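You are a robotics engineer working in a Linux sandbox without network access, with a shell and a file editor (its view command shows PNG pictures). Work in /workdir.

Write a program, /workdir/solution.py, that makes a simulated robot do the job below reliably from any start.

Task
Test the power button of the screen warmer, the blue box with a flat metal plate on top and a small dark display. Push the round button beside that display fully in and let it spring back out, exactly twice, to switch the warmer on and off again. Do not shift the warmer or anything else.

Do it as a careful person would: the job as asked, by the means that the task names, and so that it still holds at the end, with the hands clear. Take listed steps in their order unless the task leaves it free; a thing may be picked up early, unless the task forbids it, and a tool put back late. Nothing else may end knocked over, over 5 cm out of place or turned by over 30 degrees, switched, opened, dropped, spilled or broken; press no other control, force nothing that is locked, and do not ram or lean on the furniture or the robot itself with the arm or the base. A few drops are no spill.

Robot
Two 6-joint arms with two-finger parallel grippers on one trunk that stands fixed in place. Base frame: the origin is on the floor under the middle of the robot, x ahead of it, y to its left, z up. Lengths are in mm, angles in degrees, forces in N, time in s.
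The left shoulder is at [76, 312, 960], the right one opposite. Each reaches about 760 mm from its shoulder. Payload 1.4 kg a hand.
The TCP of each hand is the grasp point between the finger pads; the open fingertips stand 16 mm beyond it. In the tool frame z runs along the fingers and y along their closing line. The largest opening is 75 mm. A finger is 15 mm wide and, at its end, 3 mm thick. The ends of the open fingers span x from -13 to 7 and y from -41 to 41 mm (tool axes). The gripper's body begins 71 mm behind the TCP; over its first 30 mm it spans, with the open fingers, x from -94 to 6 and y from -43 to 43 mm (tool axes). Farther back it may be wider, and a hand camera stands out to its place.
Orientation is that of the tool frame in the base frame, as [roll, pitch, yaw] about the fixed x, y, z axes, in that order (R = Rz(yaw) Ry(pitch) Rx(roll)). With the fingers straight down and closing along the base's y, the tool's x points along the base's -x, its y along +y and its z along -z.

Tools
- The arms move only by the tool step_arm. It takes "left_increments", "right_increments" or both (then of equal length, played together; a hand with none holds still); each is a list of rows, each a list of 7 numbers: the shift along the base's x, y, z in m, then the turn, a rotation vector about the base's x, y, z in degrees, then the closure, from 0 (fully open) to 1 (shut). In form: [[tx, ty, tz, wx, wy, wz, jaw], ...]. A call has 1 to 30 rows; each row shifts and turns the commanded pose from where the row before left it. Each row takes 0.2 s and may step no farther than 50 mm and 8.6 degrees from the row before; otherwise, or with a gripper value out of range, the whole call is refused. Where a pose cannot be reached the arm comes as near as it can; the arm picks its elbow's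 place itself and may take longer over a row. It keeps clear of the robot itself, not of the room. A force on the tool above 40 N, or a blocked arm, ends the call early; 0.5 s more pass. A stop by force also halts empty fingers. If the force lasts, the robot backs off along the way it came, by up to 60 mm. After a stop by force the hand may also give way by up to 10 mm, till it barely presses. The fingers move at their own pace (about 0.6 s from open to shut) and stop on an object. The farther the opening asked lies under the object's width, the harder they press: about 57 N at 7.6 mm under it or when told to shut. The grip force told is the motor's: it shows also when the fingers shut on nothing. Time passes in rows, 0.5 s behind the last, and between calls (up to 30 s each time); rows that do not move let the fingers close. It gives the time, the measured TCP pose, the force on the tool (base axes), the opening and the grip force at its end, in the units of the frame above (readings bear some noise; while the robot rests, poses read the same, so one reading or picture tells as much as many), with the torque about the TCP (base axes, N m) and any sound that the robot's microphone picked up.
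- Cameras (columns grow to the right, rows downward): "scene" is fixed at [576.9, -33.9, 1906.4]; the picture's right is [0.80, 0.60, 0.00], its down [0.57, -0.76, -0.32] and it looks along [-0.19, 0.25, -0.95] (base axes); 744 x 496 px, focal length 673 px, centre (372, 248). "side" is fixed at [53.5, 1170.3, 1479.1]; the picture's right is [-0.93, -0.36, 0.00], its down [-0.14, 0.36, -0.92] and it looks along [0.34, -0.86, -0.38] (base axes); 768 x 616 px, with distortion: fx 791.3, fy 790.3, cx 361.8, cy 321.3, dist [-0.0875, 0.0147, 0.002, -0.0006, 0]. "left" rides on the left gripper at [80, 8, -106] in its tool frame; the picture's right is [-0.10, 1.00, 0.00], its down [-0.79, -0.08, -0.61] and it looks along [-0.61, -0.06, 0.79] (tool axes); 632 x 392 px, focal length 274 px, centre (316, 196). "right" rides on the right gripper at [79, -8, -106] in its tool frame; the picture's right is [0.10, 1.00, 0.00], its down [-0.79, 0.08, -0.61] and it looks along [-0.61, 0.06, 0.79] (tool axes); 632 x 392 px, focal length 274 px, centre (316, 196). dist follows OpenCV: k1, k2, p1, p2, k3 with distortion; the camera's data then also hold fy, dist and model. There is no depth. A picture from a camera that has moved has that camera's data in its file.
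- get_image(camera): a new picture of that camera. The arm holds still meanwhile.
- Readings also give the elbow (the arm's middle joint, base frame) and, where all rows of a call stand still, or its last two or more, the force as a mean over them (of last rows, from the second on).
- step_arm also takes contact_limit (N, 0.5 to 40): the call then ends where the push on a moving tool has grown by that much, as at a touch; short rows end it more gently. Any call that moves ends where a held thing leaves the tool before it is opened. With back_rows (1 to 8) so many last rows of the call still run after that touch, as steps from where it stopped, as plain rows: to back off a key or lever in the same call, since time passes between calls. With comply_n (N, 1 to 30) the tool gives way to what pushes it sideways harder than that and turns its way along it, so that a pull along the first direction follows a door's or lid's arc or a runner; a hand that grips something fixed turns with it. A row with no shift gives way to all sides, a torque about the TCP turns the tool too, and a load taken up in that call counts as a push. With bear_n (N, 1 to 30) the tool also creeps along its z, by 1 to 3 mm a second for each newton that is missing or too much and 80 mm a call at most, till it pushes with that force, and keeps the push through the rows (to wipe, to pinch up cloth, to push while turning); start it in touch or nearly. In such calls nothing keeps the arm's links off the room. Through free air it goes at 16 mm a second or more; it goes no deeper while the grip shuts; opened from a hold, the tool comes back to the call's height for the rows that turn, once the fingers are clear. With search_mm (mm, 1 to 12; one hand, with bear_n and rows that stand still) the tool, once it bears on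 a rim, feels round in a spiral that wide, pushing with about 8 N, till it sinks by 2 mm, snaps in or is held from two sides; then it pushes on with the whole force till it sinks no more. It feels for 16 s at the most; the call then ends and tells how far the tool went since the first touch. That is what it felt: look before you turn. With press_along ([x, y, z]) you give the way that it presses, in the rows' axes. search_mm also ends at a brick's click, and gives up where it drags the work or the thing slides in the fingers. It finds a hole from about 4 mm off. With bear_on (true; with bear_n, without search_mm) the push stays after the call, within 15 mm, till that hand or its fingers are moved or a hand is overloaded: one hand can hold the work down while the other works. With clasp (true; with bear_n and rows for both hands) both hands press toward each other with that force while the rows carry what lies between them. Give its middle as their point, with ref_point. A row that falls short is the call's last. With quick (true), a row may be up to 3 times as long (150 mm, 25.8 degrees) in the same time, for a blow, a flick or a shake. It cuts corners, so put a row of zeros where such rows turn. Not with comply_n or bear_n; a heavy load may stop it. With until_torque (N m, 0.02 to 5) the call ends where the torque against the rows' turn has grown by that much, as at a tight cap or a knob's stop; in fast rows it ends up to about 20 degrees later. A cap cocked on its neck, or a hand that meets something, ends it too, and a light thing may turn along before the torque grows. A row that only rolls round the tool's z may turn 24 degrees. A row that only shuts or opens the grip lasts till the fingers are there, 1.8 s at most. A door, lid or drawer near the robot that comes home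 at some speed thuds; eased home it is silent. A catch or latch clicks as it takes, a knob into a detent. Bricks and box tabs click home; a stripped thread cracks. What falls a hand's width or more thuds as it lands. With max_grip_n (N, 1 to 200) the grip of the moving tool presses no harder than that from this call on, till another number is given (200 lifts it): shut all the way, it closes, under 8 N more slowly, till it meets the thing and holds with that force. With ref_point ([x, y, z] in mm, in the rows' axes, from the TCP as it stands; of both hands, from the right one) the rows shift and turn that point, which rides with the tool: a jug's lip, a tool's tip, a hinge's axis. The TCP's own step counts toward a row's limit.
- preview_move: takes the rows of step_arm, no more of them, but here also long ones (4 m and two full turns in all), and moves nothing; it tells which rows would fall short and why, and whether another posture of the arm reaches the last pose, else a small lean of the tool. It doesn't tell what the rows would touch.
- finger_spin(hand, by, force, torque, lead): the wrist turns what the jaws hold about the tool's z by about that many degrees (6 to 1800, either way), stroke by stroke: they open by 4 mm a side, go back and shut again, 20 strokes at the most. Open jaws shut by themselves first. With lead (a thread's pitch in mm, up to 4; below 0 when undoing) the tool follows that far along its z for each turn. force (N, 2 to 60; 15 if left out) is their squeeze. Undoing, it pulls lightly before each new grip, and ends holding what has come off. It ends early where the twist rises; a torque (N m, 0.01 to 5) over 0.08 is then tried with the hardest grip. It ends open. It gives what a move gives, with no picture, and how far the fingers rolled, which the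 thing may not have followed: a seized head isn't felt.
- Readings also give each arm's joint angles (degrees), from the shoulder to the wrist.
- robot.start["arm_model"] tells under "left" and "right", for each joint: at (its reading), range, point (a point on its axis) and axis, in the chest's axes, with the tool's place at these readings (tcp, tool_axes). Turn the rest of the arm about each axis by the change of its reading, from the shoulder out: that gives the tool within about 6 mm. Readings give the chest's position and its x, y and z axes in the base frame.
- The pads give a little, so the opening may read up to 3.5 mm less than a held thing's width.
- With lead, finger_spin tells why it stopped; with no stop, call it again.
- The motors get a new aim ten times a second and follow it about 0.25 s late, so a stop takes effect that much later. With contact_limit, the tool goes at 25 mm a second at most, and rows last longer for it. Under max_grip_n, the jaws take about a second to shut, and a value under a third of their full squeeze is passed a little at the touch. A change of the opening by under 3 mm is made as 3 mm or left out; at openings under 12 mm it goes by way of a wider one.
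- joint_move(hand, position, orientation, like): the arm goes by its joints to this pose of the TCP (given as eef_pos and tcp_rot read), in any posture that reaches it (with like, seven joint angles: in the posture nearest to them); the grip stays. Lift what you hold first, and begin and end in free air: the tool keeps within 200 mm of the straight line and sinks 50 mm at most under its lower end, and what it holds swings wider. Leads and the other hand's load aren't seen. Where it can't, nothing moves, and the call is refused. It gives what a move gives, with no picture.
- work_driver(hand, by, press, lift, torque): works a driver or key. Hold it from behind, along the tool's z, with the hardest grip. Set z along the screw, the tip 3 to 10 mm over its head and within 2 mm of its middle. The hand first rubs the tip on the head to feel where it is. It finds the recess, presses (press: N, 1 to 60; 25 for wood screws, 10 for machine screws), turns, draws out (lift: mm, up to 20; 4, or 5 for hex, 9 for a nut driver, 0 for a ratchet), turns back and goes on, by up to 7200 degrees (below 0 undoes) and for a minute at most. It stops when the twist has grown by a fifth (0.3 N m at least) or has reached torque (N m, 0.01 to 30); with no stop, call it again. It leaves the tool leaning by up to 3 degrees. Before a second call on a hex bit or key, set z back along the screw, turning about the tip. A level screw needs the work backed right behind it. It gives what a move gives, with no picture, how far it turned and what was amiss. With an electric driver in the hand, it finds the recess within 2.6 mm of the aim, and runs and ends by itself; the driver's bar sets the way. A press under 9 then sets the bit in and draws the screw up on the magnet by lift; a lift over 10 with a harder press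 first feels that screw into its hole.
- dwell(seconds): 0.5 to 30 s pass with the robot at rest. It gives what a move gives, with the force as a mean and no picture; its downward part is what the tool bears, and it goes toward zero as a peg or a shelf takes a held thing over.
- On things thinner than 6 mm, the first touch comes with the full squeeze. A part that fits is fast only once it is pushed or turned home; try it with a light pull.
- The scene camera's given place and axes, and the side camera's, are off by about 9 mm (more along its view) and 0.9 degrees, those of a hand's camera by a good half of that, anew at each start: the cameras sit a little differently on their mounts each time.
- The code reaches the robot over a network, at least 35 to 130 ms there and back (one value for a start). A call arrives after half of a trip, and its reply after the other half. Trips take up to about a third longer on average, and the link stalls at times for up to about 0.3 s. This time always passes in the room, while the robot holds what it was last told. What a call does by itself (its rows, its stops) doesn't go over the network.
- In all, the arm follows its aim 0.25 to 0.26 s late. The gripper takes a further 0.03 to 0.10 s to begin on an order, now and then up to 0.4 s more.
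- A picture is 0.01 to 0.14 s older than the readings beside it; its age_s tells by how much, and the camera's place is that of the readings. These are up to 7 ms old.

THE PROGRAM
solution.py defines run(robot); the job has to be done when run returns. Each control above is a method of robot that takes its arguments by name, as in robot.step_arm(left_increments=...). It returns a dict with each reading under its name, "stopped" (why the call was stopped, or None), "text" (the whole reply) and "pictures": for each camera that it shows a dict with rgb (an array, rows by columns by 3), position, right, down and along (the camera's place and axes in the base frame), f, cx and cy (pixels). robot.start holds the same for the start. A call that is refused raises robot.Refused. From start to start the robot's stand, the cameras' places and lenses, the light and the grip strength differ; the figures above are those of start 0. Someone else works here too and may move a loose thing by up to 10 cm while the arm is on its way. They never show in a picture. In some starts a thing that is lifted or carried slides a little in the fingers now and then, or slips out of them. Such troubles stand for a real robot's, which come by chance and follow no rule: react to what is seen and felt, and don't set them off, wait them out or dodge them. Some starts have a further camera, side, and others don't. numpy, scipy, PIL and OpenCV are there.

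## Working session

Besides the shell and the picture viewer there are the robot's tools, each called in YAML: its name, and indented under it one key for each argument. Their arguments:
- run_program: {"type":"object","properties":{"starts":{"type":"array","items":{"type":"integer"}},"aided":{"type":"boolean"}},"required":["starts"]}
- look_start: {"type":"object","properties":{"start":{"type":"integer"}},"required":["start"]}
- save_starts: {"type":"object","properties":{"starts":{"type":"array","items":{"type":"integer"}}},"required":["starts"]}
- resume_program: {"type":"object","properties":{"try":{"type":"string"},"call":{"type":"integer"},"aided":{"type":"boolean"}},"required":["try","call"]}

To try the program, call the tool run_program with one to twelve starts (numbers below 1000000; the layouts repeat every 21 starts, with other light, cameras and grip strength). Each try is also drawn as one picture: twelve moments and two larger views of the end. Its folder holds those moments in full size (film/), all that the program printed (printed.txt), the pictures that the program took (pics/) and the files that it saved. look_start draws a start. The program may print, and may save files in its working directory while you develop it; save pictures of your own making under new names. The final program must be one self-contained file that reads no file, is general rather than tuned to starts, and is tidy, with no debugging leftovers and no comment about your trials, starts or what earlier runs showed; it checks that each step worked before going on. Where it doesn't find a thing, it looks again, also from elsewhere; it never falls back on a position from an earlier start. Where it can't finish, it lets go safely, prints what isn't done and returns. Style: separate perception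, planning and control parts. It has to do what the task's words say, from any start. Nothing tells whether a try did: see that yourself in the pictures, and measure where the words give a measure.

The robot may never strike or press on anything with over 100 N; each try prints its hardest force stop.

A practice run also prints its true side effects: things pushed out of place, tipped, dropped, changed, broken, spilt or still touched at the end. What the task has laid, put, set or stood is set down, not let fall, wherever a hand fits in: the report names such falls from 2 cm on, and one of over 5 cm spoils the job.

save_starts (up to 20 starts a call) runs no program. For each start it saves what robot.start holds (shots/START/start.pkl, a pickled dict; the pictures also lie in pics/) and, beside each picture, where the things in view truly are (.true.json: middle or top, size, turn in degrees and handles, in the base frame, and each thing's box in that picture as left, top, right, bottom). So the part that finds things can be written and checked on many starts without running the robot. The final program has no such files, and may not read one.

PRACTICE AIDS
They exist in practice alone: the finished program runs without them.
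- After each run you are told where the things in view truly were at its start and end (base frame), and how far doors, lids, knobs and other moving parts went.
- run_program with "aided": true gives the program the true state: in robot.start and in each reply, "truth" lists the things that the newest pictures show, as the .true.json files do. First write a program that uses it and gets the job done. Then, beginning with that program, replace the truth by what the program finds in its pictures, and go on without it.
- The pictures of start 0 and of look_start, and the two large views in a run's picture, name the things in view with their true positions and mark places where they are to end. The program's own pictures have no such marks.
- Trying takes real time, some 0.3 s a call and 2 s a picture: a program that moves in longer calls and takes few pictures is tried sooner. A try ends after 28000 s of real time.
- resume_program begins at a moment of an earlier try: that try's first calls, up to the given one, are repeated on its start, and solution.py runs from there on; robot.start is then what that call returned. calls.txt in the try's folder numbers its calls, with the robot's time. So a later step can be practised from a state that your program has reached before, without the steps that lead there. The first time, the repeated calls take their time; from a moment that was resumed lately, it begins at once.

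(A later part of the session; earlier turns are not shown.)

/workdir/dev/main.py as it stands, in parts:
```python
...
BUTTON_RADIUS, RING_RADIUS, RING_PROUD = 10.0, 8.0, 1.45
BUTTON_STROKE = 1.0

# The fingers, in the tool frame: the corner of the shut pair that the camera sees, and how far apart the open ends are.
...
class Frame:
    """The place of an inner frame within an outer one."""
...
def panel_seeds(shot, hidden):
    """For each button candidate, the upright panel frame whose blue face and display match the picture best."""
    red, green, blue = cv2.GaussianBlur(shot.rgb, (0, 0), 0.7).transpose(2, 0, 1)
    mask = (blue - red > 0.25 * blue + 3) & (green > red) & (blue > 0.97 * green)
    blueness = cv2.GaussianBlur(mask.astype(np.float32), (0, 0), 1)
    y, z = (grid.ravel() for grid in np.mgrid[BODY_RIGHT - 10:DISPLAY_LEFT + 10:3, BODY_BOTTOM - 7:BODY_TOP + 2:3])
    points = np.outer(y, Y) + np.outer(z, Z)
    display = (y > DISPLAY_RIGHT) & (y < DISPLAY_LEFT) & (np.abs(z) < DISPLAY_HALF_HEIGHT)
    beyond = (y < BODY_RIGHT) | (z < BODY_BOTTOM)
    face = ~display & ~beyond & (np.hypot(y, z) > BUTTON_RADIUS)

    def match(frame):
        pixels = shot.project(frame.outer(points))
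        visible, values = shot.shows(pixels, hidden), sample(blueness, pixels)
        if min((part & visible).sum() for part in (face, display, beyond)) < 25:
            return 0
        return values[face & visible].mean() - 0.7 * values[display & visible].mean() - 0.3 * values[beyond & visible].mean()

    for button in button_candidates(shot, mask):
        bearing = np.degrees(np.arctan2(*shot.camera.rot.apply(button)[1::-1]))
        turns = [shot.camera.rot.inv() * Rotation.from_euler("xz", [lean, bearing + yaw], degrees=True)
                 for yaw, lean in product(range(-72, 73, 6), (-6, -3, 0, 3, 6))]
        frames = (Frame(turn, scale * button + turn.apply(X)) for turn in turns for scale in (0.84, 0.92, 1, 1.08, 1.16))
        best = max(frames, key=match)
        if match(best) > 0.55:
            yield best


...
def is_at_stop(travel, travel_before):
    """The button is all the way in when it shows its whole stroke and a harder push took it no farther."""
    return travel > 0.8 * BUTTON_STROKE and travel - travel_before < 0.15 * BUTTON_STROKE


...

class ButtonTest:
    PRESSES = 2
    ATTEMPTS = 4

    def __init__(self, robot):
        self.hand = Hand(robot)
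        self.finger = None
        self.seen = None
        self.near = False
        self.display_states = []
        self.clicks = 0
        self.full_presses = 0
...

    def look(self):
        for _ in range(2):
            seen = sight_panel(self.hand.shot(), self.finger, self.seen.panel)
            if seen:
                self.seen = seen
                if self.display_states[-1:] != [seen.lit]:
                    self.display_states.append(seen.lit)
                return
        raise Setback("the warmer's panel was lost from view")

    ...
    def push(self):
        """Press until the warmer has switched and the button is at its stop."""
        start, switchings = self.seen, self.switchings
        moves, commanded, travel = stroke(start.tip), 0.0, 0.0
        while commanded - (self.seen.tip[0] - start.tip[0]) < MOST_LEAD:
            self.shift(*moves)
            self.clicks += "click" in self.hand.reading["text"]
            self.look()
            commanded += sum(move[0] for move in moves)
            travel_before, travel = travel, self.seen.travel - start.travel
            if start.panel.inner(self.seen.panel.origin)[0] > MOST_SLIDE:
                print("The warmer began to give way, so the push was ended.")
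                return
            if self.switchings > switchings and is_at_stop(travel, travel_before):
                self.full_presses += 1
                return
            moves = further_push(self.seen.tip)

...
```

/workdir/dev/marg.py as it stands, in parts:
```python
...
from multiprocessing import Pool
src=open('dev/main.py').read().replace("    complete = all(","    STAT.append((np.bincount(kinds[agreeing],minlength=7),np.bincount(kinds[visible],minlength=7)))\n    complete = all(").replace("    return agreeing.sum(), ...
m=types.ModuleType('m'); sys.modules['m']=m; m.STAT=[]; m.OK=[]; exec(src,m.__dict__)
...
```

```bash
cd /workdir && python - <<'E'
s=open('dev/main.py').read()
def rep(a,b):
    global s
    assert s.count(a)==1,a
    s=s.replace(a,b)
rep('''            if self.switchings > switchings and is_at_stop(travel, travel_before):
                self.full_presses += 1
                return
''','''            switched = self.switchings > switchings
            if switched and is_at_stop(travel, travel_before):
                self.full_presses += 1
                return
            if switched and travel < 0.3 * BUTTON_STROKE:
                print("The fingertip slid off the button, so the push was ended before it could switch again.")
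                return
''')
rep('''BUTTON_STROKE = 1.0
''','''BUTTON_STROKE = 1.0  # till it is flush with the face
''')
rep('''        return values[face & visible].mean() - 0.7 * values[display & visible].mean() - 0.3 * values[beyond & visible].mean()
''','''        return sum(weight * values[part & visible].mean() for part, weight in regions)
''')
rep('''        if min((part & visible).sum() for part in (face, display, beyond)) < 25:
''','''        if min((part & visible).sum() for part, _ in regions) < 25:
''')
rep('''    face = ~display & ~beyond & (np.hypot(y, z) > BUTTON_RADIUS)
''','''    face = ~display & ~beyond & (np.hypot(y, z) > BUTTON_RADIUS)
    regions = ((face, 1.0), (display, -0.7), (beyond, -0.3))
''')
rep('''        frames = (Frame(turn, scale * button + turn.apply(X)) for turn in turns for scale in (0.84, 0.92, 1, 1.08, 1.16))
''','''        frames = (Frame(turn, scale * button + turn.apply(X))
                  for turn, scale in product(turns, (0.84, 0.92, 1, 1.08, 1.16)))
''')
rep('''    def look(self):
''','''    def look(self):
        """Take a fresh sighting of the panel, and note each change of its display."""
''')
rep('''class ButtonTest:
''','''class ButtonTest:
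    """The job: find the warmer, then line up, push and let go until it has switched twice."""

''')
open('dev/main.py','w').write(s)
E
awk 'length>120{print FILENAME": "FNR": "length}' dev/main.py; python -m pyflakes dev/main.py 2>&1 | head; python - <<'E'
import ast,re
s=open('/workdir/dev/main.py').read(); t=ast.parse(s)
names={n.id for n in ast.walk(t) if isinstance(n,ast.Name) and isinstance(n.ctx,ast.Store)}|{n.name for n in ast.walk(t) if isinstance(n,(ast.FunctionDef,ast.ClassDef))}
print('used once:',[n for n in names if len(re.findall(r'\b'+n+r'\b',s))<2])
E
cp dev/main.py solution.py && python -c "import solution" && wc -l solution.py && grep -n "open(\|truth\|pickle" solution.py
```

```text
python3.13: No module named pyflakes
used once: ['run', '__mul__']
602 solution.py
```

run_program:
  starts: [105,211,317,423,529,1635,2741,3847,4953,60059,70165,800271]

```text
start 105: the program ran to its end; ended at 48 s after 54 calls; force stops 0; side effects: none; picture: runs/013_start105/film.png
truly, at the start (base frame, mm): button middle [670.0, 82.0, 928.0], slid to -0.0 (shut 0.0, open 2.0); red lead plug middle [352.0, 419.0, 904.0], turned -125.0 degrees; pot lid middle [425.0, 405.0, 961.0], turned -90.0 degrees; phone battery middle [415.0, 488.0, 902.0], turned -102.0 degrees; times key middle [409.0, -71.0, 915.0], slid to -0.0 (shut 0.0, open 2.0); minus key middle [385.0, -71.0, 915.0], slid to -0.0 (shut 0.0, open 2.0); divide key middle [433.0, -71.0, 915.0], slid to -0.0 (shut 0.0, open 2.0); plus key middle [361.0, -71.0, 915.0], slid to -0.0 (shut 0.0, open 2.0); yellow pot middle [425.0, 405.0, 931.0], turned -90.0 degrees; 6 key middle [409.0, -47.0, 915.0], slid to -0.0 (shut 0.0, open 2.0); 3 key middle [385.0, -47.0, 915.0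], slid to -0.0 (shut 0.0, open 2.0); 9 key middle [433.0, -47.0, 915.0], slid to -0.0 (shut 0.0, open 2.0); equals key middle [361.0, -47.0, 915.0], slid to -0.0 (shut 0.0, open 2.0); calculator middle [415.0, -35.0, 907.0], turned -90.0 degrees; tweezer arm middle [413.0, 626.0, 904.0], turned to -0.0 degrees (shut 0.0, open 4.0); curved tweezers middle [419.0, 630.0, 905.0], turned 88.0 degrees
truly, at the end (base frame, mm): button middle [670.0, 82.0, 928.0], slid to -0.0 (shut 0.0, open 2.0); charger pins middle [570.0, 140.0, 922.0], slid to -0.0 (shut 0.0, open 3.0); battery charger middle [530.0, 130.0, 913.0], turned -90.0 degrees; battery charger cord middle [582.0, -8.0, 906.0]; times key middle [409.0, -71.0, 915.0], slid to -0.0 (shut 0.0, open 2.0); minus key middle [385.0, -71.0, 915.0], slid to -0.0 (shut 0.0, open 2.0); screen warmer middle [740.0, 150.0, 932.0], turned -90.0 degrees; divide key middle [433.0, -71.0, 915.0], slid to -0.0 (shut 0.0, open 2.0); plus key middle [361.0, -71.0, 915.0], slid to -0.0 (shut 0.0, open 2.0); cracked screen middle [400.0, 200.0, 902.0], turned -10.0 degrees; 7 key middle [433.0, 1.0, 915.0], slid to -0.0 (shut 0.0, open 2.0); needle file middle [632.0, 321.0, 904.0], turned -90.0 degrees; 6 key middle [409.0, -47.0, 915.0], slid to -0.0 (shut 0.0, open 2.0); 3 key middle [385.0, -47.0, 915.0], slid to -0.0 (shut 0.0, open 2.0); 9 key middle [433.0, -47.0, 915.0], slid to -0.0 (shut 0.0, open 2.0); solder pick middle [633.0, 331.0, 904.0], turned -90.0 degrees
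truly, parts that move: button slides from 0 (shut) to 2 (open) mm: -0 at the start, -0 to 1 on the way, -0 at the end; times key slides from 0 (shut) to 2 (open) mm: -0 at the start, -0 to -0 on the way, -0 at the end; minus key slides from 0 (shut) to 2 (open) mm: -0 at the start, -0 to -0 on the way, -0 at the end; divide key slides from 0 (shut) to 2 (open) mm: -0 at the start, -0 to -0 on the way, -0 at the end; plus key slides from 0 (shut) to 2 (open) mm: -0 at the start, -0 to -0 on the way, -0 at the end; 6 key slides from 0 (shut) to 2 (open) mm: -0 at the start, -0 to -0 on the way, -0 at the end; 3 key slides from 0 (shut) to 2 (open) mm: -0 at the start, -0 to -0 on the way, -0 at the end; 9 key slides from 0 (shut) to 2 (open) mm: -0 at the start, -0 to -0 on the way, -0 at the end
Done: the warmer was switched on and off again.

start 211: the program ran to its end; ended at 49 s after 58 calls; force stops 0; side effects: none; picture: runs/013_start211/film.png
truly, at the start (base frame, mm): button middle [670.0, -18.0, 928.0], slid to -0.0 (shut 0.0, open 2.0); tweezer arm middle [413.0, 526.0, 904.0], turned to -0.0 degrees (shut 0.0, open 4.0); curved tweezers middle [419.0, 530.0, 905.0], turned 88.0 degrees; red lead plug middle [352.0, 319.0, 904.0], turned -125.0 degrees; phone battery middle [415.0, 388.0, 902.0], turned -102.0 degrees; minus key middle [385.0, -171.0, 915.0], slid to -0.0 (shut 0.0, open 2.0); plus key middle [361.0, -171.0, 915.0], slid to -0.0 (shut 0.0, open 2.0); times key middle [409.0, -171.0, 915.0], slid to -0.0 (shut 0.0, open 2.0); divide key middle [433.0, -171.0, 915.0], slid to -0.0 (shut 0.0, open 2.0); phone screen middle [353.0, 639.0, 902.0], turned -150.0 degrees; flex cable tail middle [389.0, 616.0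, 906.0], turned to 13.7 degrees (shut 0.0, open 150.0); pot lid middle [425.0, 305.0, 961.0], turned -90.0 degrees; 3 key middle [385.0, -147.0, 915.0], slid to -0.0 (shut 0.0, open 2.0); equals key middle [361.0, -147.0, 915.0], slid to -0.0 (shut 0.0, open 2.0); 6 key middle [409.0, -147.0, 915.0], slid to -0.0 (shut 0.0, open 2.0); 9 key middle [433.0, -147.0, 915.0], slid to -0.0 (shut 0.0, open 2.0)
truly, at the end (base frame, mm): button middle [670.0, -18.0, 928.0], slid to -0.0 (shut 0.0, open 2.0); charger pins middle [570.0, 40.0, 922.0], slid to -0.0 (shut 0.0, open 3.0); battery charger middle [530.0, 30.0, 913.0], turned -90.0 degrees; cracked screen middle [400.0, 100.0, 902.0], turned -10.0 degrees; battery charger cord middle [582.0, -108.0, 906.0]; screen warmer middle [740.0, 50.0, 932.0], turned -90.0 degrees; needle file middle [632.0, 221.0, 904.0], turned -90.0 degrees; minus key middle [385.0, -171.0, 915.0], slid to -0.0 (shut 0.0, open 2.0); plus key middle [361.0, -171.0, 915.0], slid to -0.0 (shut 0.0, open 2.0); times key middle [409.0, -171.0, 915.0], slid to -0.0 (shut 0.0, open 2.0); divide key middle [433.0, -171.0, 915.0], slid to -0.0 (shut 0.0, open 2.0); solder pick middle [633.0, 231.0, 904.0], turned -90.0 degrees; 7 key middle [433.0, -99.0, 915.0], slid to -0.0 (shut 0.0, open 2.0); spare battery middle [420.0, 200.0, 902.0], turned -82.0 degrees; white supply lead middle [460.0, 229.0, 902.0]; black pry bar middle [634.0, 242.0, 903.0], turned -90.0 degrees
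truly, parts that move: button slides from 0 (shut) to 2 (open) mm: -0 at the start, -0 to 1 on the way, -0 at the end; tweezer arm turns from 0 (shut) to 4 (open) degrees: -0 at the start, -0 to -0 on the way, -0 at the end; minus key slides from 0 (shut) to 2 (open) mm: -0 at the start, -0 to -0 on the way, -0 at the end; plus key slides from 0 (shut) to 2 (open) mm: -0 at the start, -0 to -0 on the way, -0 at the end; times key slides from 0 (shut) to 2 (open) mm: -0 at the start, -0 to -0 on the way, -0 at the end; divide key slides from 0 (shut) to 2 (open) mm: -0 at the start, -0 to -0 on the way, -0 at the end; flex cable tail turns from 0 (shut) to 150 (open) degrees: 13.7 at the start, 13.7 to 13.7 on the way, 13.7 at the end; 3 key slides from 0 (shut) to 2 (open) mm: -0 at the start, -0 to -0 on the way, -0 at the end
Done: the warmer was switched on and off again.

start 317: the program ran to its end; ended at 45 s after 56 calls; force stops 0; side effects: none; picture: runs/013_start317/film.png
truly, at the start (base frame, mm): button middle [670.0, 32.0, 928.0], slid to -0.0 (shut 0.0, open 2.0); times key middle [409.0, -121.0, 915.0], slid to -0.0 (shut 0.0, open 2.0); minus key middle [385.0, -121.0, 915.0], slid to -0.0 (shut 0.0, open 2.0); divide key middle [433.0, -121.0, 915.0], slid to -0.0 (shut 0.0, open 2.0); plus key middle [361.0, -121.0, 915.0], slid to -0.0 (shut 0.0, open 2.0); 6 key middle [409.0, -97.0, 915.0], slid to -0.0 (shut 0.0, open 2.0); 3 key middle [385.0, -97.0, 915.0], slid to -0.0 (shut 0.0, open 2.0); red lead plug middle [352.0, 369.0, 904.0], turned -125.0 degrees; 9 key middle [433.0, -97.0, 915.0], slid to -0.0 (shut 0.0, open 2.0); equals key middle [361.0, -97.0, 915.0], slid to -0.0 (shut 0.0, open 2.0); calculator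 middle [415.0, -85.0, 907.0], turned -90.0 degrees; phone battery middle [415.0, 438.0, 902.0], turned -102.0 degrees; 5 key middle [409.0, -73.0, 915.0], slid to -0.0 (shut 0.0, open 2.0); 2 key middle [385.0, -73.0, 915.0], slid to -0.0 (shut 0.0, open 2.0); 8 key middle [433.0, -73.0, 915.0], slid to -0.0 (shut 0.0, open 2.0); pot lid middle [425.0, 355.0, 961.0], turned -90.0 degrees
truly, at the end (base frame, mm): button middle [670.0, 32.0, 928.0], slid to -0.0 (shut 0.0, open 2.0); charger pins middle [570.0, 90.0, 922.0], slid to -0.0 (shut 0.0, open 3.0); battery charger middle [530.0, 80.0, 913.0], turned -90.0 degrees; times key middle [409.0, -121.0, 915.0], slid to -0.0 (shut 0.0, open 2.0); minus key middle [385.0, -121.0, 915.0], slid to -0.0 (shut 0.0, open 2.0); divide key middle [433.0, -121.0, 915.0], slid to -0.0 (shut 0.0, open 2.0); plus key middle [361.0, -121.0, 915.0], slid to -0.0 (shut 0.0, open 2.0); 6 key middle [409.0, -97.0, 915.0], slid to -0.0 (shut 0.0, open 2.0); 3 key middle [385.0, -97.0, 915.0], slid to -0.0 (shut 0.0, open 2.0); 9 key middle [433.0, -97.0, 915.0], slid to -0.0 (shut 0.0, open 2.0); equals key middle [361.0, -97.0, 915.0], slid to -0.0 (shut 0.0, open 2.0); calculator middle [415.0, -85.0, 907.0], turned -90.0 degrees; battery charger cord middle [582.0, -58.0, 906.0]; cracked screen middle [400.0, 150.0, 902.0], turned -10.0 degrees; 5 key middle [409.0, -73.0, 915.0], slid to -0.0 (shut 0.0, open 2.0); 2 key middle [385.0, -73.0, 915.0], slid to -0.0 (shut 0.0, open 2.0)
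truly, parts that move: button slides from 0 (shut) to 2 (open) mm: -0 at the start, -0 to 1 on the way, -0 at the end; times key slides from 0 (shut) to 2 (open) mm: -0 at the start, -0 to -0 on the way, -0 at the end; minus key slides from 0 (shut) to 2 (open) mm: -0 at the start, -0 to -0 on the way, -0 at the end; divide key slides from 0 (shut) to 2 (open) mm: -0 at the start, -0 to -0 on the way, -0 at the end; plus key slides from 0 (shut) to 2 (open) mm: -0 at the start, -0 to -0 on the way, -0 at the end; 6 key slides from 0 (shut) to 2 (open) mm: -0 at the start, -0 to -0 on the way, -0 at the end; 3 key slides from 0 (shut) to 2 (open) mm: -0 at the start, -0 to -0 on the way, -0 at the end; 9 key slides from 0 (shut) to 2 (open) mm: -0 at the start, -0 to -0 on the way, -0 at the end
Done: the warmer was switched on and off again.

start 423: the program ran to its end; ended at 44 s after 54 calls; force stops 0; side effects: none; picture: runs/013_start423/film.png
truly, at the start (base frame, mm): button middle [670.0, 82.0, 928.0], slid to -0.0 (shut 0.0, open 2.0); red lead plug middle [352.0, 419.0, 904.0], turned -125.0 degrees; pot lid middle [425.0, 405.0, 961.0], turned -90.0 degrees; phone battery middle [415.0, 488.0, 902.0], turned -102.0 degrees; yellow pot middle [425.0, 405.0, 931.0], turned -90.0 degrees; times key middle [409.0, -71.0, 915.0], slid to -0.0 (shut 0.0, open 2.0); minus key middle [385.0, -71.0, 915.0], slid to -0.0 (shut 0.0, open 2.0); divide key middle [433.0, -71.0, 915.0], slid to -0.0 (shut 0.0, open 2.0); plus key middle [361.0, -71.0, 915.0], slid to -0.0 (shut 0.0, open 2.0); 6 key middle [409.0, -47.0, 915.0], slid to -0.0 (shut 0.0, open 2.0); 3 key middle [385.0, -47.0, 915.0], slid to -0.0 (shut 0.0, open 2.0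); 9 key middle [433.0, -47.0, 915.0], slid to -0.0 (shut 0.0, open 2.0); equals key middle [361.0, -47.0, 915.0], slid to -0.0 (shut 0.0, open 2.0); calculator middle [415.0, -35.0, 907.0], turned -90.0 degrees; tweezer arm middle [413.0, 626.0, 904.0], turned to -0.0 degrees (shut 0.0, open 4.0); curved tweezers middle [419.0, 630.0, 905.0], turned 88.0 degrees
truly, at the end (base frame, mm): button middle [670.0, 82.0, 928.0], slid to -0.0 (shut 0.0, open 2.0); charger pins middle [570.0, 140.0, 922.0], slid to -0.0 (shut 0.0, open 3.0); battery charger middle [530.0, 130.0, 913.0], turned -90.0 degrees; cracked screen middle [400.0, 200.0, 902.0], turned -10.0 degrees; battery charger cord middle [582.0, -8.0, 906.0]; times key middle [409.0, -71.0, 915.0], slid to -0.0 (shut 0.0, open 2.0); minus key middle [385.0, -71.0, 915.0], slid to -0.0 (shut 0.0, open 2.0); divide key middle [433.0, -71.0, 915.0], slid to -0.0 (shut 0.0, open 2.0); plus key middle [361.0, -71.0, 915.0], slid to -0.0 (shut 0.0, open 2.0); screen warmer middle [740.0, 150.0, 932.0], turned -90.0 degrees; 7 key middle [433.0, 1.0, 915.0], slid to -0.0 (shut 0.0, open 2.0); flex cable tail middle [387.0, 241.0, 906.0], turned to 13.7 degrees (shut 0.0, open 150.0); needle file middle [632.0, 321.0, 904.0], turned -90.0 degrees; solder pick middle [633.0, 331.0, 904.0], turned -90.0 degrees; 4 key middle [409.0, 1.0, 915.0], slid to -0.0 (shut 0.0, open 2.0); spare battery middle [420.0, 300.0, 902.0], turned -82.0 degrees
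truly, parts that move: button slides from 0 (shut) to 2 (open) mm: -0 at the start, -0 to 1 on the way, -0 at the end; times key slides from 0 (shut) to 2 (open) mm: -0 at the start, -0 to -0 on the way, -0 at the end; minus key slides from 0 (shut) to 2 (open) mm: -0 at the start, -0 to -0 on the way, -0 at the end; divide key slides from 0 (shut) to 2 (open) mm: -0 at the start, -0 to -0 on the way, -0 at the end; plus key slides from 0 (shut) to 2 (open) mm: -0 at the start, -0 to -0 on the way, -0 at the end; 6 key slides from 0 (shut) to 2 (open) mm: -0 at the start, -0 to -0 on the way, -0 at the end; 3 key slides from 0 (shut) to 2 (open) mm: -0 at the start, -0 to -0 on the way, -0 at the end; 9 key slides from 0 (shut) to 2 (open) mm: -0 at the start, -0 to -0 on the way, -0 at the end
Done: the warmer was switched on and off again.

start 529: the program ran to its end; ended at 47 s after 55 calls; force stops 0; side effects: none; picture: runs/013_start529/film.png
truly, at the start (base frame, mm): button middle [670.0, -18.0, 928.0], slid to -0.0 (shut 0.0, open 2.0); tweezer arm middle [413.0, 526.0, 904.0], turned to -0.0 degrees (shut 0.0, open 4.0); red lead plug middle [352.0, 319.0, 904.0], turned -125.0 degrees; curved tweezers middle [419.0, 530.0, 905.0], turned 88.0 degrees; phone battery middle [415.0, 388.0, 902.0], turned -102.0 degrees; minus key middle [385.0, -171.0, 915.0], slid to -0.0 (shut 0.0, open 2.0); plus key middle [361.0, -171.0, 915.0], slid to -0.0 (shut 0.0, open 2.0); times key middle [409.0, -171.0, 915.0], slid to -0.0 (shut 0.0, open 2.0); divide key middle [433.0, -171.0, 915.0], slid to -0.0 (shut 0.0, open 2.0); phone screen middle [353.0, 639.0, 902.0], turned -150.0 degrees; flex cable tail middle [389.0, 616.0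, 906.0], turned to 13.7 degrees (shut 0.0, open 150.0); pot lid middle [425.0, 305.0, 961.0], turned -90.0 degrees; 3 key middle [385.0, -147.0, 915.0], slid to -0.0 (shut 0.0, open 2.0); equals key middle [361.0, -147.0, 915.0], slid to -0.0 (shut 0.0, open 2.0); 6 key middle [409.0, -147.0, 915.0], slid to -0.0 (shut 0.0, open 2.0); yellow pot middle [425.0, 305.0, 931.0], turned -90.0 degrees
truly, at the end (base frame, mm): button middle [670.0, -18.0, 928.0], slid to -0.0 (shut 0.0, open 2.0); charger pins middle [570.0, 40.0, 922.0], slid to -0.0 (shut 0.0, open 3.0); battery charger middle [530.0, 30.0, 913.0], turned -90.0 degrees; cracked screen middle [400.0, 100.0, 902.0], turned -10.0 degrees; battery charger cord middle [582.0, -108.0, 906.0]; 7 key middle [433.0, -99.0, 915.0], slid to -0.0 (shut 0.0, open 2.0); minus key middle [385.0, -171.0, 915.0], slid to -0.0 (shut 0.0, open 2.0); plus key middle [361.0, -171.0, 915.0], slid to -0.0 (shut 0.0, open 2.0); flex cable tail middle [387.0, 141.0, 906.0], turned to 13.7 degrees (shut 0.0, open 150.0); times key middle [409.0, -171.0, 915.0], slid to -0.0 (shut 0.0, open 2.0); screen warmer middle [740.0, 50.0, 932.0], turned -90.0 degrees; divide key middle [433.0, -171.0, 915.0], slid to -0.0 (shut 0.0, open 2.0); 4 key middle [409.0, -99.0, 915.0], slid to -0.0 (shut 0.0, open 2.0); needle file middle [632.0, 221.0, 904.0], turned -90.0 degrees; 8 key middle [433.0, -123.0, 915.0], slid to -0.0 (shut 0.0, open 2.0); spare battery middle [420.0, 200.0, 902.0], turned -82.0 degrees
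truly, parts that move: button slides from 0 (shut) to 2 (open) mm: -0 at the start, -0 to 1 on the way, -0 at the end; tweezer arm turns from 0 (shut) to 4 (open) degrees: -0 at the start, -0 to -0 on the way, -0 at the end; minus key slides from 0 (shut) to 2 (open) mm: -0 at the start, -0 to -0 on the way, -0 at the end; plus key slides from 0 (shut) to 2 (open) mm: -0 at the start, -0 to -0 on the way, -0 at the end; times key slides from 0 (shut) to 2 (open) mm: -0 at the start, -0 to -0 on the way, -0 at the end; divide key slides from 0 (shut) to 2 (open) mm: -0 at the start, -0 to -0 on the way, -0 at the end; flex cable tail turns from 0 (shut) to 150 (open) degrees: 13.7 at the start, 13.7 to 13.7 on the way, 13.7 at the end; 3 key slides from 0 (shut) to 2 (open) mm: -0 at the start, -0 to -0 on the way, -0 at the end
Done: the warmer was switched on and off again.

start 1635: the program ran to its end; ended at 48 s after 54 calls; force stops 0; side effects: none; picture: runs/013_start1635/film.png
truly, at the start (base frame, mm): button middle [670.0, 32.0, 928.0], slid to -0.0 (shut 0.0, open 2.0); times key middle [409.0, -121.0, 915.0], slid to -0.0 (shut 0.0, open 2.0); minus key middle [385.0, -121.0, 915.0], slid to -0.0 (shut 0.0, open 2.0); red lead plug middle [352.0, 369.0, 904.0], turned -125.0 degrees; divide key middle [433.0, -121.0, 915.0], slid to -0.0 (shut 0.0, open 2.0); plus key middle [361.0, -121.0, 915.0], slid to -0.0 (shut 0.0, open 2.0); phone battery middle [415.0, 438.0, 902.0], turned -102.0 degrees; 6 key middle [409.0, -97.0, 915.0], slid to -0.0 (shut 0.0, open 2.0); 3 key middle [385.0, -97.0, 915.0], slid to -0.0 (shut 0.0, open 2.0); 9 key middle [433.0, -97.0, 915.0], slid to -0.0 (shut 0.0, open 2.0); pot lid middle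 [425.0, 355.0, 961.0], turned -90.0 degrees; equals key middle [361.0, -97.0, 915.0], slid to -0.0 (shut 0.0, open 2.0); calculator middle [415.0, -85.0, 907.0], turned -90.0 degrees; yellow pot middle [425.0, 355.0, 931.0], turned -90.0 degrees; 5 key middle [409.0, -73.0, 915.0], slid to -0.0 (shut 0.0, open 2.0); 2 key middle [385.0, -73.0, 915.0], slid to -0.0 (shut 0.0, open 2.0)
truly, at the end (base frame, mm): button middle [670.0, 32.0, 928.0], slid to -0.0 (shut 0.0, open 2.0); charger pins middle [570.0, 90.0, 922.0], slid to -0.0 (shut 0.0, open 3.0); battery charger middle [530.0, 80.0, 913.0], turned -90.0 degrees; times key middle [409.0, -121.0, 915.0], slid to -0.0 (shut 0.0, open 2.0); minus key middle [385.0, -121.0, 915.0], slid to -0.0 (shut 0.0, open 2.0); divide key middle [433.0, -121.0, 915.0], slid to -0.0 (shut 0.0, open 2.0); plus key middle [361.0, -121.0, 915.0], slid to -0.0 (shut 0.0, open 2.0); cracked screen middle [400.0, 150.0, 902.0], turned -10.0 degrees; 6 key middle [409.0, -97.0, 915.0], slid to -0.0 (shut 0.0, open 2.0); 3 key middle [385.0, -97.0, 915.0], slid to -0.0 (shut 0.0, open 2.0); 9 key middle [433.0, -97.0, 915.0], slid to -0.0 (shut 0.0, open 2.0); equals key middle [361.0, -97.0, 915.0], slid to -0.0 (shut 0.0, open 2.0); flex cable tail middle [387.0, 191.0, 906.0], turned to 13.7 degrees (shut 0.0, open 150.0); calculator middle [415.0, -85.0, 907.0], turned -90.0 degrees; 7 key middle [433.0, -49.0, 915.0], slid to -0.0 (shut 0.0, open 2.0); battery charger cord middle [582.0, -58.0, 906.0]
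truly, parts that move: button slides from 0 (shut) to 2 (open) mm: -0 at the start, -0 to 1 on the way, -0 at the end; times key slides from 0 (shut) to 2 (open) mm: -0 at the start, -0 to -0 on the way, -0 at the end; minus key slides from 0 (shut) to 2 (open) mm: -0 at the start, -0 to -0 on the way, -0 at the end; divide key slides from 0 (shut) to 2 (open) mm: -0 at the start, -0 to -0 on the way, -0 at the end; plus key slides from 0 (shut) to 2 (open) mm: -0 at the start, -0 to -0 on the way, -0 at the end; 6 key slides from 0 (shut) to 2 (open) mm: -0 at the start, -0 to -0 on the way, -0 at the end; 3 key slides from 0 (shut) to 2 (open) mm: -0 at the start, -0 to -0 on the way, -0 at the end; 9 key slides from 0 (shut) to 2 (open) mm: -0 at the start, -0 to -0 on the way, -0 at the end
The fingertip slid off the button, so the push was ended before it could switch again.
Not done: only 1 of the presses were seen to go fully in.

start 2741: the program ran to its end; ended at 43 s after 52 calls; force stops 0; side effects: none; picture: runs/013_start2741/film.png
truly, at the start (base frame, mm): button middle [670.0, 32.0, 928.0], slid to -0.0 (shut 0.0, open 2.0); times key middle [409.0, -121.0, 915.0], slid to -0.0 (shut 0.0, open 2.0); minus key middle [385.0, -121.0, 915.0], slid to -0.0 (shut 0.0, open 2.0); divide key middle [433.0, -121.0, 915.0], slid to -0.0 (shut 0.0, open 2.0); plus key middle [361.0, -121.0, 915.0], slid to -0.0 (shut 0.0, open 2.0); red lead plug middle [352.0, 369.0, 904.0], turned -125.0 degrees; 6 key middle [409.0, -97.0, 915.0], slid to -0.0 (shut 0.0, open 2.0); 3 key middle [385.0, -97.0, 915.0], slid to -0.0 (shut 0.0, open 2.0); 9 key middle [433.0, -97.0, 915.0], slid to -0.0 (shut 0.0, open 2.0); equals key middle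 [361.0, -97.0, 915.0], slid to -0.0 (shut 0.0, open 2.0); calculator middle [415.0, -85.0, 907.0], turned -90.0 degrees; phone battery middle [415.0, 438.0, 902.0], turned -102.0 degrees; pot lid middle [425.0, 355.0, 961.0], turned -90.0 degrees; 5 key middle [409.0, -73.0, 915.0], slid to -0.0 (shut 0.0, open 2.0); 2 key middle [385.0, -73.0, 915.0], slid to -0.0 (shut 0.0, open 2.0); 8 key middle [433.0, -73.0, 915.0], slid to -0.0 (shut 0.0, open 2.0)
truly, at the end (base frame, mm): button middle [670.0, 32.0, 928.0], slid to -0.0 (shut 0.0, open 2.0); charger pins middle [570.0, 90.0, 922.0], slid to -0.0 (shut 0.0, open 3.0); battery charger middle [530.0, 80.0, 913.0], turned -90.0 degrees; minus key middle [385.0, -121.0, 915.0], slid to -0.0 (shut 0.0, open 2.0); times key middle [409.0, -121.0, 915.0], slid to -0.0 (shut 0.0, open 2.0); plus key middle [361.0, -121.0, 915.0], slid to -0.0 (shut 0.0, open 2.0); divide key middle [433.0, -121.0, 915.0], slid to -0.0 (shut 0.0, open 2.0); 3 key middle [385.0, -97.0, 915.0], slid to -0.0 (shut 0.0, open 2.0); 6 key middle [409.0, -97.0, 915.0], slid to -0.0 (shut 0.0, open 2.0); equals key middle [361.0, -97.0, 915.0], slid to -0.0 (shut 0.0, open 2.0); 9 key middle [433.0, -97.0, 915.0], slid to -0.0 (shut 0.0, open 2.0); calculator middle [415.0, -85.0, 907.0], turned -90.0 degrees; cracked screen middle [400.0, 150.0, 902.0], turned -10.0 degrees; battery charger cord middle [582.0, -58.0, 906.0]; 2 key middle [385.0, -73.0, 915.0], slid to -0.0 (shut 0.0, open 2.0); 5 key middle [409.0, -73.0, 915.0], slid to -0.0 (shut 0.0, open 2.0)
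truly, parts that move: button slides from 0 (shut) to 2 (open) mm: -0 at the start, -0 to 1 on the way, -0 at the end; times key slides from 0 (shut) to 2 (open) mm: -0 at the start, -0 to -0 on the way, -0 at the end; minus key slides from 0 (shut) to 2 (open) mm: -0 at the start, -0 to -0 on the way, -0 at the end; divide key slides from 0 (shut) to 2 (open) mm: -0 at the start, -0 to -0 on the way, -0 at the end; plus key slides from 0 (shut) to 2 (open) mm: -0 at the start, -0 to -0 on the way, -0 at the end; 6 key slides from 0 (shut) to 2 (open) mm: -0 at the start, -0 to -0 on the way, -0 at the end; 3 key slides from 0 (shut) to 2 (open) mm: -0 at the start, -0 to -0 on the way, -0 at the end; 9 key slides from 0 (shut) to 2 (open) mm: -0 at the start, -0 to -0 on the way, -0 at the end
Done: the warmer was switched on and off again.

start 3847: the program ran to its end; ended at 44 s after 55 calls; force stops 0; side effects: none; picture: runs/013_start3847/film.png
truly, at the start (base frame, mm): button middle [670.0, -18.0, 928.0], slid to -0.0 (shut 0.0, open 2.0); red lead plug middle [352.0, 319.0, 904.0], turned -125.0 degrees; tweezer arm middle [413.0, 526.0, 904.0], turned to -0.0 degrees (shut 0.0, open 4.0); curved tweezers middle [419.0, 530.0, 905.0], turned 88.0 degrees; phone battery middle [415.0, 388.0, 902.0], turned -102.0 degrees; minus key middle [385.0, -171.0, 915.0], slid to -0.0 (shut 0.0, open 2.0); plus key middle [361.0, -171.0, 915.0], slid to -0.0 (shut 0.0, open 2.0); times key middle [409.0, -171.0, 915.0], slid to -0.0 (shut 0.0, open 2.0); divide key middle [433.0, -171.0, 915.0], slid to -0.0 (shut 0.0, open 2.0); pot lid middle [425.0, 305.0, 961.0], turned -90.0 degrees; phone screen middle [353.0, 639.0, 902.0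], turned -150.0 degrees; flex cable tail middle [389.0, 616.0, 906.0], turned to 13.7 degrees (shut 0.0, open 150.0); 3 key middle [385.0, -147.0, 915.0], slid to -0.0 (shut 0.0, open 2.0); equals key middle [361.0, -147.0, 915.0], slid to -0.0 (shut 0.0, open 2.0); 6 key middle [409.0, -147.0, 915.0], slid to -0.0 (shut 0.0, open 2.0); yellow pot middle [425.0, 305.0, 931.0], turned -90.0 degrees
truly, at the end (base frame, mm): button middle [670.0, -18.0, 928.0], slid to -0.0 (shut 0.0, open 2.0); charger pins middle [570.0, 40.0, 922.0], slid to -0.0 (shut 0.0, open 3.0); battery charger middle [530.0, 30.0, 913.0], turned -90.0 degrees; cracked screen middle [400.0, 100.0, 902.0], turned -10.0 degrees; battery charger cord middle [582.0, -108.0, 906.0]; 7 key middle [433.0, -99.0, 915.0], slid to -0.0 (shut 0.0, open 2.0); flex cable tail middle [387.0, 141.0, 906.0], turned to 13.7 degrees (shut 0.0, open 150.0); minus key middle [385.0, -171.0, 915.0], slid to -0.0 (shut 0.0, open 2.0); plus key middle [361.0, -171.0, 915.0], slid to -0.0 (shut 0.0, open 2.0); screen warmer middle [740.0, 50.0, 932.0], turned -90.0 degrees; times key middle [409.0, -171.0, 915.0], slid to -0.0 (shut 0.0, open 2.0); 4 key middle [409.0, -99.0, 915.0], slid to -0.0 (shut 0.0, open 2.0); divide key middle [433.0, -171.0, 915.0], slid to -0.0 (shut 0.0, open 2.0); needle file middle [632.0, 221.0, 904.0], turned -90.0 degrees; 8 key middle [433.0, -123.0, 915.0], slid to -0.0 (shut 0.0, open 2.0); spare battery middle [420.0, 200.0, 902.0], turned -82.0 degrees
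truly, parts that move: button slides from 0 (shut) to 2 (open) mm: -0 at the start, -0 to 1 on the way, -0 at the end; tweezer arm turns from 0 (shut) to 4 (open) degrees: -0 at the start, -0 to -0 on the way, -0 at the end; minus key slides from 0 (shut) to 2 (open) mm: -0 at the start, -0 to -0 on the way, -0 at the end; plus key slides from 0 (shut) to 2 (open) mm: -0 at the start, -0 to -0 on the way, -0 at the end; times key slides from 0 (shut) to 2 (open) mm: -0 at the start, -0 to -0 on the way, -0 at the end; divide key slides from 0 (shut) to 2 (open) mm: -0 at the start, -0 to -0 on the way, -0 at the end; flex cable tail turns from 0 (shut) to 150 (open) degrees: 13.7 at the start, 13.7 to 13.7 on the way, 13.7 at the end; 3 key slides from 0 (shut) to 2 (open) mm: -0 at the start, -0 to -0 on the way, -0 at the end
Done: the warmer was switched on and off again.

start 4953: the program ran to its end; ended at 43 s after 53 calls; force stops 0; side effects: none; picture: runs/013_start4953/film.png
truly, at the start (base frame, mm): button middle [670.0, 32.0, 928.0], slid to -0.0 (shut 0.0, open 2.0); times key middle [409.0, -121.0, 915.0], slid to -0.0 (shut 0.0, open 2.0); minus key middle [385.0, -121.0, 915.0], slid to -0.0 (shut 0.0, open 2.0); divide key middle [433.0, -121.0, 915.0], slid to -0.0 (shut 0.0, open 2.0); red lead plug middle [352.0, 369.0, 904.0], turned -125.0 degrees; plus key middle [361.0, -121.0, 915.0], slid to -0.0 (shut 0.0, open 2.0); 6 key middle [409.0, -97.0, 915.0], slid to -0.0 (shut 0.0, open 2.0); 3 key middle [385.0, -97.0, 915.0], slid to -0.0 (shut 0.0, open 2.0); phone battery middle [415.0, 438.0, 902.0], turned -102.0 degrees; 9 key middle [433.0, -97.0, 915.0], slid to -0.0 (shut 0.0, open 2.0); equals key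 middle [361.0, -97.0, 915.0], slid to -0.0 (shut 0.0, open 2.0); pot lid middle [425.0, 355.0, 961.0], turned -90.0 degrees; calculator middle [415.0, -85.0, 907.0], turned -90.0 degrees; yellow pot middle [425.0, 355.0, 931.0], turned -90.0 degrees; 5 key middle [409.0, -73.0, 915.0], slid to -0.0 (shut 0.0, open 2.0); 2 key middle [385.0, -73.0, 915.0], slid to -0.0 (shut 0.0, open 2.0)
truly, at the end (base frame, mm): button middle [670.0, 32.0, 928.0], slid to -0.0 (shut 0.0, open 2.0); charger pins middle [570.0, 90.0, 922.0], slid to -0.0 (shut 0.0, open 3.0); battery charger middle [530.0, 80.0, 913.0], turned -90.0 degrees; times key middle [409.0, -121.0, 915.0], slid to -0.0 (shut 0.0, open 2.0); minus key middle [385.0, -121.0, 915.0], slid to -0.0 (shut 0.0, open 2.0); divide key middle [433.0, -121.0, 915.0], slid to -0.0 (shut 0.0, open 2.0); plus key middle [361.0, -121.0, 915.0], slid to -0.0 (shut 0.0, open 2.0); cracked screen middle [400.0, 150.0, 902.0], turned -10.0 degrees; 6 key middle [409.0, -97.0, 915.0], slid to -0.0 (shut 0.0, open 2.0); 3 key middle [385.0, -97.0, 915.0], slid to -0.0 (shut 0.0, open 2.0); 9 key middle [433.0, -97.0, 915.0], slid to -0.0 (shut 0.0, open 2.0); equals key middle [361.0, -97.0, 915.0], slid to -0.0 (shut 0.0, open 2.0); calculator middle [415.0, -85.0, 907.0], turned -90.0 degrees; flex cable tail middle [387.0, 191.0, 906.0], turned to 13.7 degrees (shut 0.0, open 150.0); battery charger cord middle [582.0, -58.0, 906.0]; 7 key middle [433.0, -49.0, 915.0], slid to -0.0 (shut 0.0, open 2.0)
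truly, parts that move: button slides from 0 (shut) to 2 (open) mm: -0 at the start, -0 to 1 on the way, -0 at the end; times key slides from 0 (shut) to 2 (open) mm: -0 at the start, -0 to -0 on the way, -0 at the end; minus key slides from 0 (shut) to 2 (open) mm: -0 at the start, -0 to -0 on the way, -0 at the end; divide key slides from 0 (shut) to 2 (open) mm: -0 at the start, -0 to -0 on the way, -0 at the end; plus key slides from 0 (shut) to 2 (open) mm: -0 at the start, -0 to -0 on the way, -0 at the end; 6 key slides from 0 (shut) to 2 (open) mm: -0 at the start, -0 to -0 on the way, -0 at the end; 3 key slides from 0 (shut) to 2 (open) mm: -0 at the start, -0 to -0 on the way, -0 at the end; 9 key slides from 0 (shut) to 2 (open) mm: -0 at the start, -0 to -0 on the way, -0 at the end
Done: the warmer was switched on and off again.

start 60059: the program ran to its end; ended at 49 s after 54 calls; force stops 0; side effects: none; picture: runs/013_start60059/film.png
truly, at the start (base frame, mm): button middle [670.0, 32.0, 928.0], slid to -0.0 (shut 0.0, open 2.0); times key middle [409.0, -121.0, 915.0], slid to -0.0 (shut 0.0, open 2.0); minus key middle [385.0, -121.0, 915.0], slid to -0.0 (shut 0.0, open 2.0); divide key middle [433.0, -121.0, 915.0], slid to -0.0 (shut 0.0, open 2.0); plus key middle [361.0, -121.0, 915.0], slid to -0.0 (shut 0.0, open 2.0); red lead plug middle [352.0, 369.0, 904.0], turned -125.0 degrees; 6 key middle [409.0, -97.0, 915.0], slid to -0.0 (shut 0.0, open 2.0); 3 key middle [385.0, -97.0, 915.0], slid to -0.0 (shut 0.0, open 2.0); 9 key middle [433.0, -97.0, 915.0], slid to -0.0 (shut 0.0, open 2.0); equals key middle [361.0, -97.0, 915.0], slid to -0.0 (shut 0.0, open 2.0); calculator middle [415.0, -85.0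, 907.0], turned -90.0 degrees; phone battery middle [415.0, 438.0, 902.0], turned -102.0 degrees; 5 key middle [409.0, -73.0, 915.0], slid to -0.0 (shut 0.0, open 2.0); 2 key middle [385.0, -73.0, 915.0], slid to -0.0 (shut 0.0, open 2.0); pot lid middle [425.0, 355.0, 961.0], turned -90.0 degrees; 8 key middle [433.0, -73.0, 915.0], slid to -0.0 (shut 0.0, open 2.0)
truly, at the end (base frame, mm): button middle [670.0, 32.0, 928.0], slid to -0.0 (shut 0.0, open 2.0); charger pins middle [570.0, 90.0, 922.0], slid to -0.0 (shut 0.0, open 3.0); battery charger middle [530.0, 80.0, 913.0], turned -90.0 degrees; times key middle [409.0, -121.0, 915.0], slid to -0.0 (shut 0.0, open 2.0); minus key middle [385.0, -121.0, 915.0], slid to -0.0 (shut 0.0, open 2.0); divide key middle [433.0, -121.0, 915.0], slid to -0.0 (shut 0.0, open 2.0); plus key middle [361.0, -121.0, 915.0], slid to -0.0 (shut 0.0, open 2.0); 6 key middle [409.0, -97.0, 915.0], slid to -0.0 (shut 0.0, open 2.0); 3 key middle [385.0, -97.0, 915.0], slid to -0.0 (shut 0.0, open 2.0); 9 key middle [433.0, -97.0, 915.0], slid to -0.0 (shut 0.0, open 2.0); equals key middle [361.0, -97.0, 915.0], slid to -0.0 (shut 0.0, open 2.0); calculator middle [415.0, -85.0, 907.0], turned -90.0 degrees; battery charger cord middle [582.0, -58.0, 906.0]; 5 key middle [409.0, -73.0, 915.0], slid to -0.0 (shut 0.0, open 2.0); 2 key middle [385.0, -73.0, 915.0], slid to -0.0 (shut 0.0, open 2.0); 8 key middle [433.0, -73.0, 915.0], slid to -0.0 (shut 0.0, open 2.0)
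truly, parts that move: button slides from 0 (shut) to 2 (open) mm: -0 at the start, -0 to 1 on the way, -0 at the end; times key slides from 0 (shut) to 2 (open) mm: -0 at the start, -0 to -0 on the way, -0 at the end; minus key slides from 0 (shut) to 2 (open) mm: -0 at the start, -0 to -0 on the way, -0 at the end; divide key slides from 0 (shut) to 2 (open) mm: -0 at the start, -0 to -0 on the way, -0 at the end; plus key slides from 0 (shut) to 2 (open) mm: -0 at the start, -0 to -0 on the way, -0 at the end; 6 key slides from 0 (shut) to 2 (open) mm: -0 at the start, -0 to -0 on the way, -0 at the end; 3 key slides from 0 (shut) to 2 (open) mm: -0 at the start, -0 to -0 on the way, -0 at the end; 9 key slides from 0 (shut) to 2 (open) mm: -0 at the start, -0 to -0 on the way, -0 at the end
Done: the warmer was switched on and off again.

start 70165: the program ran to its end; ended at 44 s after 56 calls; force stops 0; side effects: none; picture: runs/013_start70165/film.png
truly, at the start (base frame, mm): button middle [670.0, -18.0, 928.0], slid to -0.0 (shut 0.0, open 2.0); red lead plug middle [352.0, 319.0, 904.0], turned -125.0 degrees; tweezer arm middle [413.0, 526.0, 904.0], turned to -0.0 degrees (shut 0.0, open 4.0); curved tweezers middle [419.0, 530.0, 905.0], turned 88.0 degrees; phone battery middle [415.0, 388.0, 902.0], turned -102.0 degrees; minus key middle [385.0, -171.0, 915.0], slid to -0.0 (shut 0.0, open 2.0); plus key middle [361.0, -171.0, 915.0], slid to -0.0 (shut 0.0, open 2.0); times key middle [409.0, -171.0, 915.0], slid to -0.0 (shut 0.0, open 2.0); divide key middle [433.0, -171.0, 915.0], slid to -0.0 (shut 0.0, open 2.0); pot lid middle [425.0, 305.0, 961.0], turned -90.0 degrees; phone screen middle [353.0, 639.0, 902.0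], turned -150.0 degrees; flex cable tail middle [389.0, 616.0, 906.0], turned to 13.7 degrees (shut 0.0, open 150.0); 3 key middle [385.0, -147.0, 915.0], slid to -0.0 (shut 0.0, open 2.0); equals key middle [361.0, -147.0, 915.0], slid to -0.0 (shut 0.0, open 2.0); yellow pot middle [425.0, 305.0, 931.0], turned -90.0 degrees; 6 key middle [409.0, -147.0, 915.0], slid to -0.0 (shut 0.0, open 2.0)
truly, at the end (base frame, mm): button middle [670.0, -18.0, 928.0], slid to -0.0 (shut 0.0, open 2.0); charger pins middle [570.0, 40.0, 922.0], slid to -0.0 (shut 0.0, open 3.0); battery charger middle [530.0, 30.0, 913.0], turned -90.0 degrees; cracked screen middle [400.0, 100.0, 902.0], turned -10.0 degrees; battery charger cord middle [582.0, -108.0, 906.0]; 7 key middle [433.0, -99.0, 915.0], slid to -0.0 (shut 0.0, open 2.0); minus key middle [385.0, -171.0, 915.0], slid to -0.0 (shut 0.0, open 2.0); plus key middle [361.0, -171.0, 915.0], slid to -0.0 (shut 0.0, open 2.0); times key middle [409.0, -171.0, 915.0], slid to -0.0 (shut 0.0, open 2.0); screen warmer middle [740.0, 50.0, 932.0], turned -90.0 degrees; 4 key middle [409.0, -99.0, 915.0], slid to -0.0 (shut 0.0, open 2.0); divide key middle [433.0, -171.0, 915.0], slid to -0.0 (shut 0.0, open 2.0); 8 key middle [433.0, -123.0, 915.0], slid to -0.0 (shut 0.0, open 2.0); needle file middle [632.0, 221.0, 904.0], turned -90.0 degrees; spare battery middle [420.0, 200.0, 902.0], turned -82.0 degrees; 1 key middle [385.0, -99.0, 915.0], slid to -0.0 (shut 0.0, open 2.0)
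truly, parts that move: button slides from 0 (shut) to 2 (open) mm: -0 at the start, -0 to 1 on the way, -0 at the end; tweezer arm turns from 0 (shut) to 4 (open) degrees: -0 at the start, -0 to -0 on the way, -0 at the end; minus key slides from 0 (shut) to 2 (open) mm: -0 at the start, -0 to -0 on the way, -0 at the end; plus key slides from 0 (shut) to 2 (open) mm: -0 at the start, -0 to -0 on the way, -0 at the end; times key slides from 0 (shut) to 2 (open) mm: -0 at the start, -0 to -0 on the way, -0 at the end; divide key slides from 0 (shut) to 2 (open) mm: -0 at the start, -0 to -0 on the way, -0 at the end; flex cable tail turns from 0 (shut) to 150 (open) degrees: 13.7 at the start, 13.7 to 13.7 on the way, 13.7 at the end; 3 key slides from 0 (shut) to 2 (open) mm: -0 at the start, -0 to -0 on the way, -0 at the end
Done: the warmer was switched on and off again.

start 800271: the program ran to its end; ended at 45 s after 50 calls; force stops 0; side effects: none; picture: runs/013_start800271/film.png
truly, at the start (base frame, mm): button middle [670.0, 82.0, 928.0], slid to -0.0 (shut 0.0, open 2.0); red lead plug middle [352.0, 419.0, 904.0], turned -125.0 degrees; pot lid middle [425.0, 405.0, 961.0], turned -90.0 degrees; phone battery middle [415.0, 488.0, 902.0], turned -102.0 degrees; yellow pot middle [425.0, 405.0, 931.0], turned -90.0 degrees; times key middle [409.0, -71.0, 915.0], slid to -0.0 (shut 0.0, open 2.0); minus key middle [385.0, -71.0, 915.0], slid to -0.0 (shut 0.0, open 2.0); divide key middle [433.0, -71.0, 915.0], slid to -0.0 (shut 0.0, open 2.0); plus key middle [361.0, -71.0, 915.0], slid to -0.0 (shut 0.0, open 2.0); 6 key middle [409.0, -47.0, 915.0], slid to -0.0 (shut 0.0, open 2.0); 3 key middle [385.0, -47.0,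 915.0], slid to -0.0 (shut 0.0, open 2.0); 9 key middle [433.0, -47.0, 915.0], slid to -0.0 (shut 0.0, open 2.0); equals key middle [361.0, -47.0, 915.0], slid to -0.0 (shut 0.0, open 2.0); calculator middle [415.0, -35.0, 907.0], turned -90.0 degrees; tweezer arm middle [413.0, 626.0, 904.0], turned to -0.0 degrees (shut 0.0, open 4.0); curved tweezers middle [419.0, 630.0, 905.0], turned 88.0 degrees
truly, at the end (base frame, mm): button middle [670.0, 82.0, 928.0], slid to -0.0 (shut 0.0, open 2.0); charger pins middle [570.0, 140.0, 922.0], slid to -0.0 (shut 0.0, open 3.0); battery charger middle [530.0, 130.0, 913.0], turned -90.0 degrees; cracked screen middle [400.0, 200.0, 902.0], turned -10.0 degrees; battery charger cord middle [582.0, -8.0, 906.0]; times key middle [409.0, -71.0, 915.0], slid to -0.0 (shut 0.0, open 2.0); minus key middle [385.0, -71.0, 915.0], slid to -0.0 (shut 0.0, open 2.0); divide key middle [433.0, -71.0, 915.0], slid to -0.0 (shut 0.0, open 2.0); plus key middle [361.0, -71.0, 915.0], slid to -0.0 (shut 0.0, open 2.0); screen warmer middle [740.0, 150.0, 932.0], turned -90.0 degrees; 7 key middle [433.0, 1.0, 915.0], slid to -0.0 (shut 0.0, open 2.0); needle file middle [632.0, 321.0, 904.0], turned -90.0 degrees; 4 key middle [409.0, 1.0, 915.0], slid to -0.0 (shut 0.0, open 2.0); solder pick middle [633.0, 331.0, 904.0], turned -90.0 degrees; 6 key middle [409.0, -47.0, 915.0], slid to -0.0 (shut 0.0, open 2.0); 3 key middle [385.0, -47.0, 915.0], slid to -0.0 (shut 0.0, open 2.0)
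truly, parts that move: button slides from 0 (shut) to 2 (open) mm: -0 at the start, -0 to 1 on the way, -0 at the end; times key slides from 0 (shut) to 2 (open) mm: -0 at the start, -0 to -0 on the way, -0 at the end; minus key slides from 0 (shut) to 2 (open) mm: -0 at the start, -0 to -0 on the way, -0 at the end; divide key slides from 0 (shut) to 2 (open) mm: -0 at the start, -0 to -0 on the way, -0 at the end; plus key slides from 0 (shut) to 2 (open) mm: -0 at the start, -0 to -0 on the way, -0 at the end; 6 key slides from 0 (shut) to 2 (open) mm: -0 at the start, -0 to -0 on the way, -0 at the end; 3 key slides from 0 (shut) to 2 (open) mm: -0 at the start, -0 to -0 on the way, -0 at the end; 9 key slides from 0 (shut) to 2 (open) mm: -0 at the start, -0 to -0 on the way, -0 at the end
Done: the warmer was switched on and off again.
```

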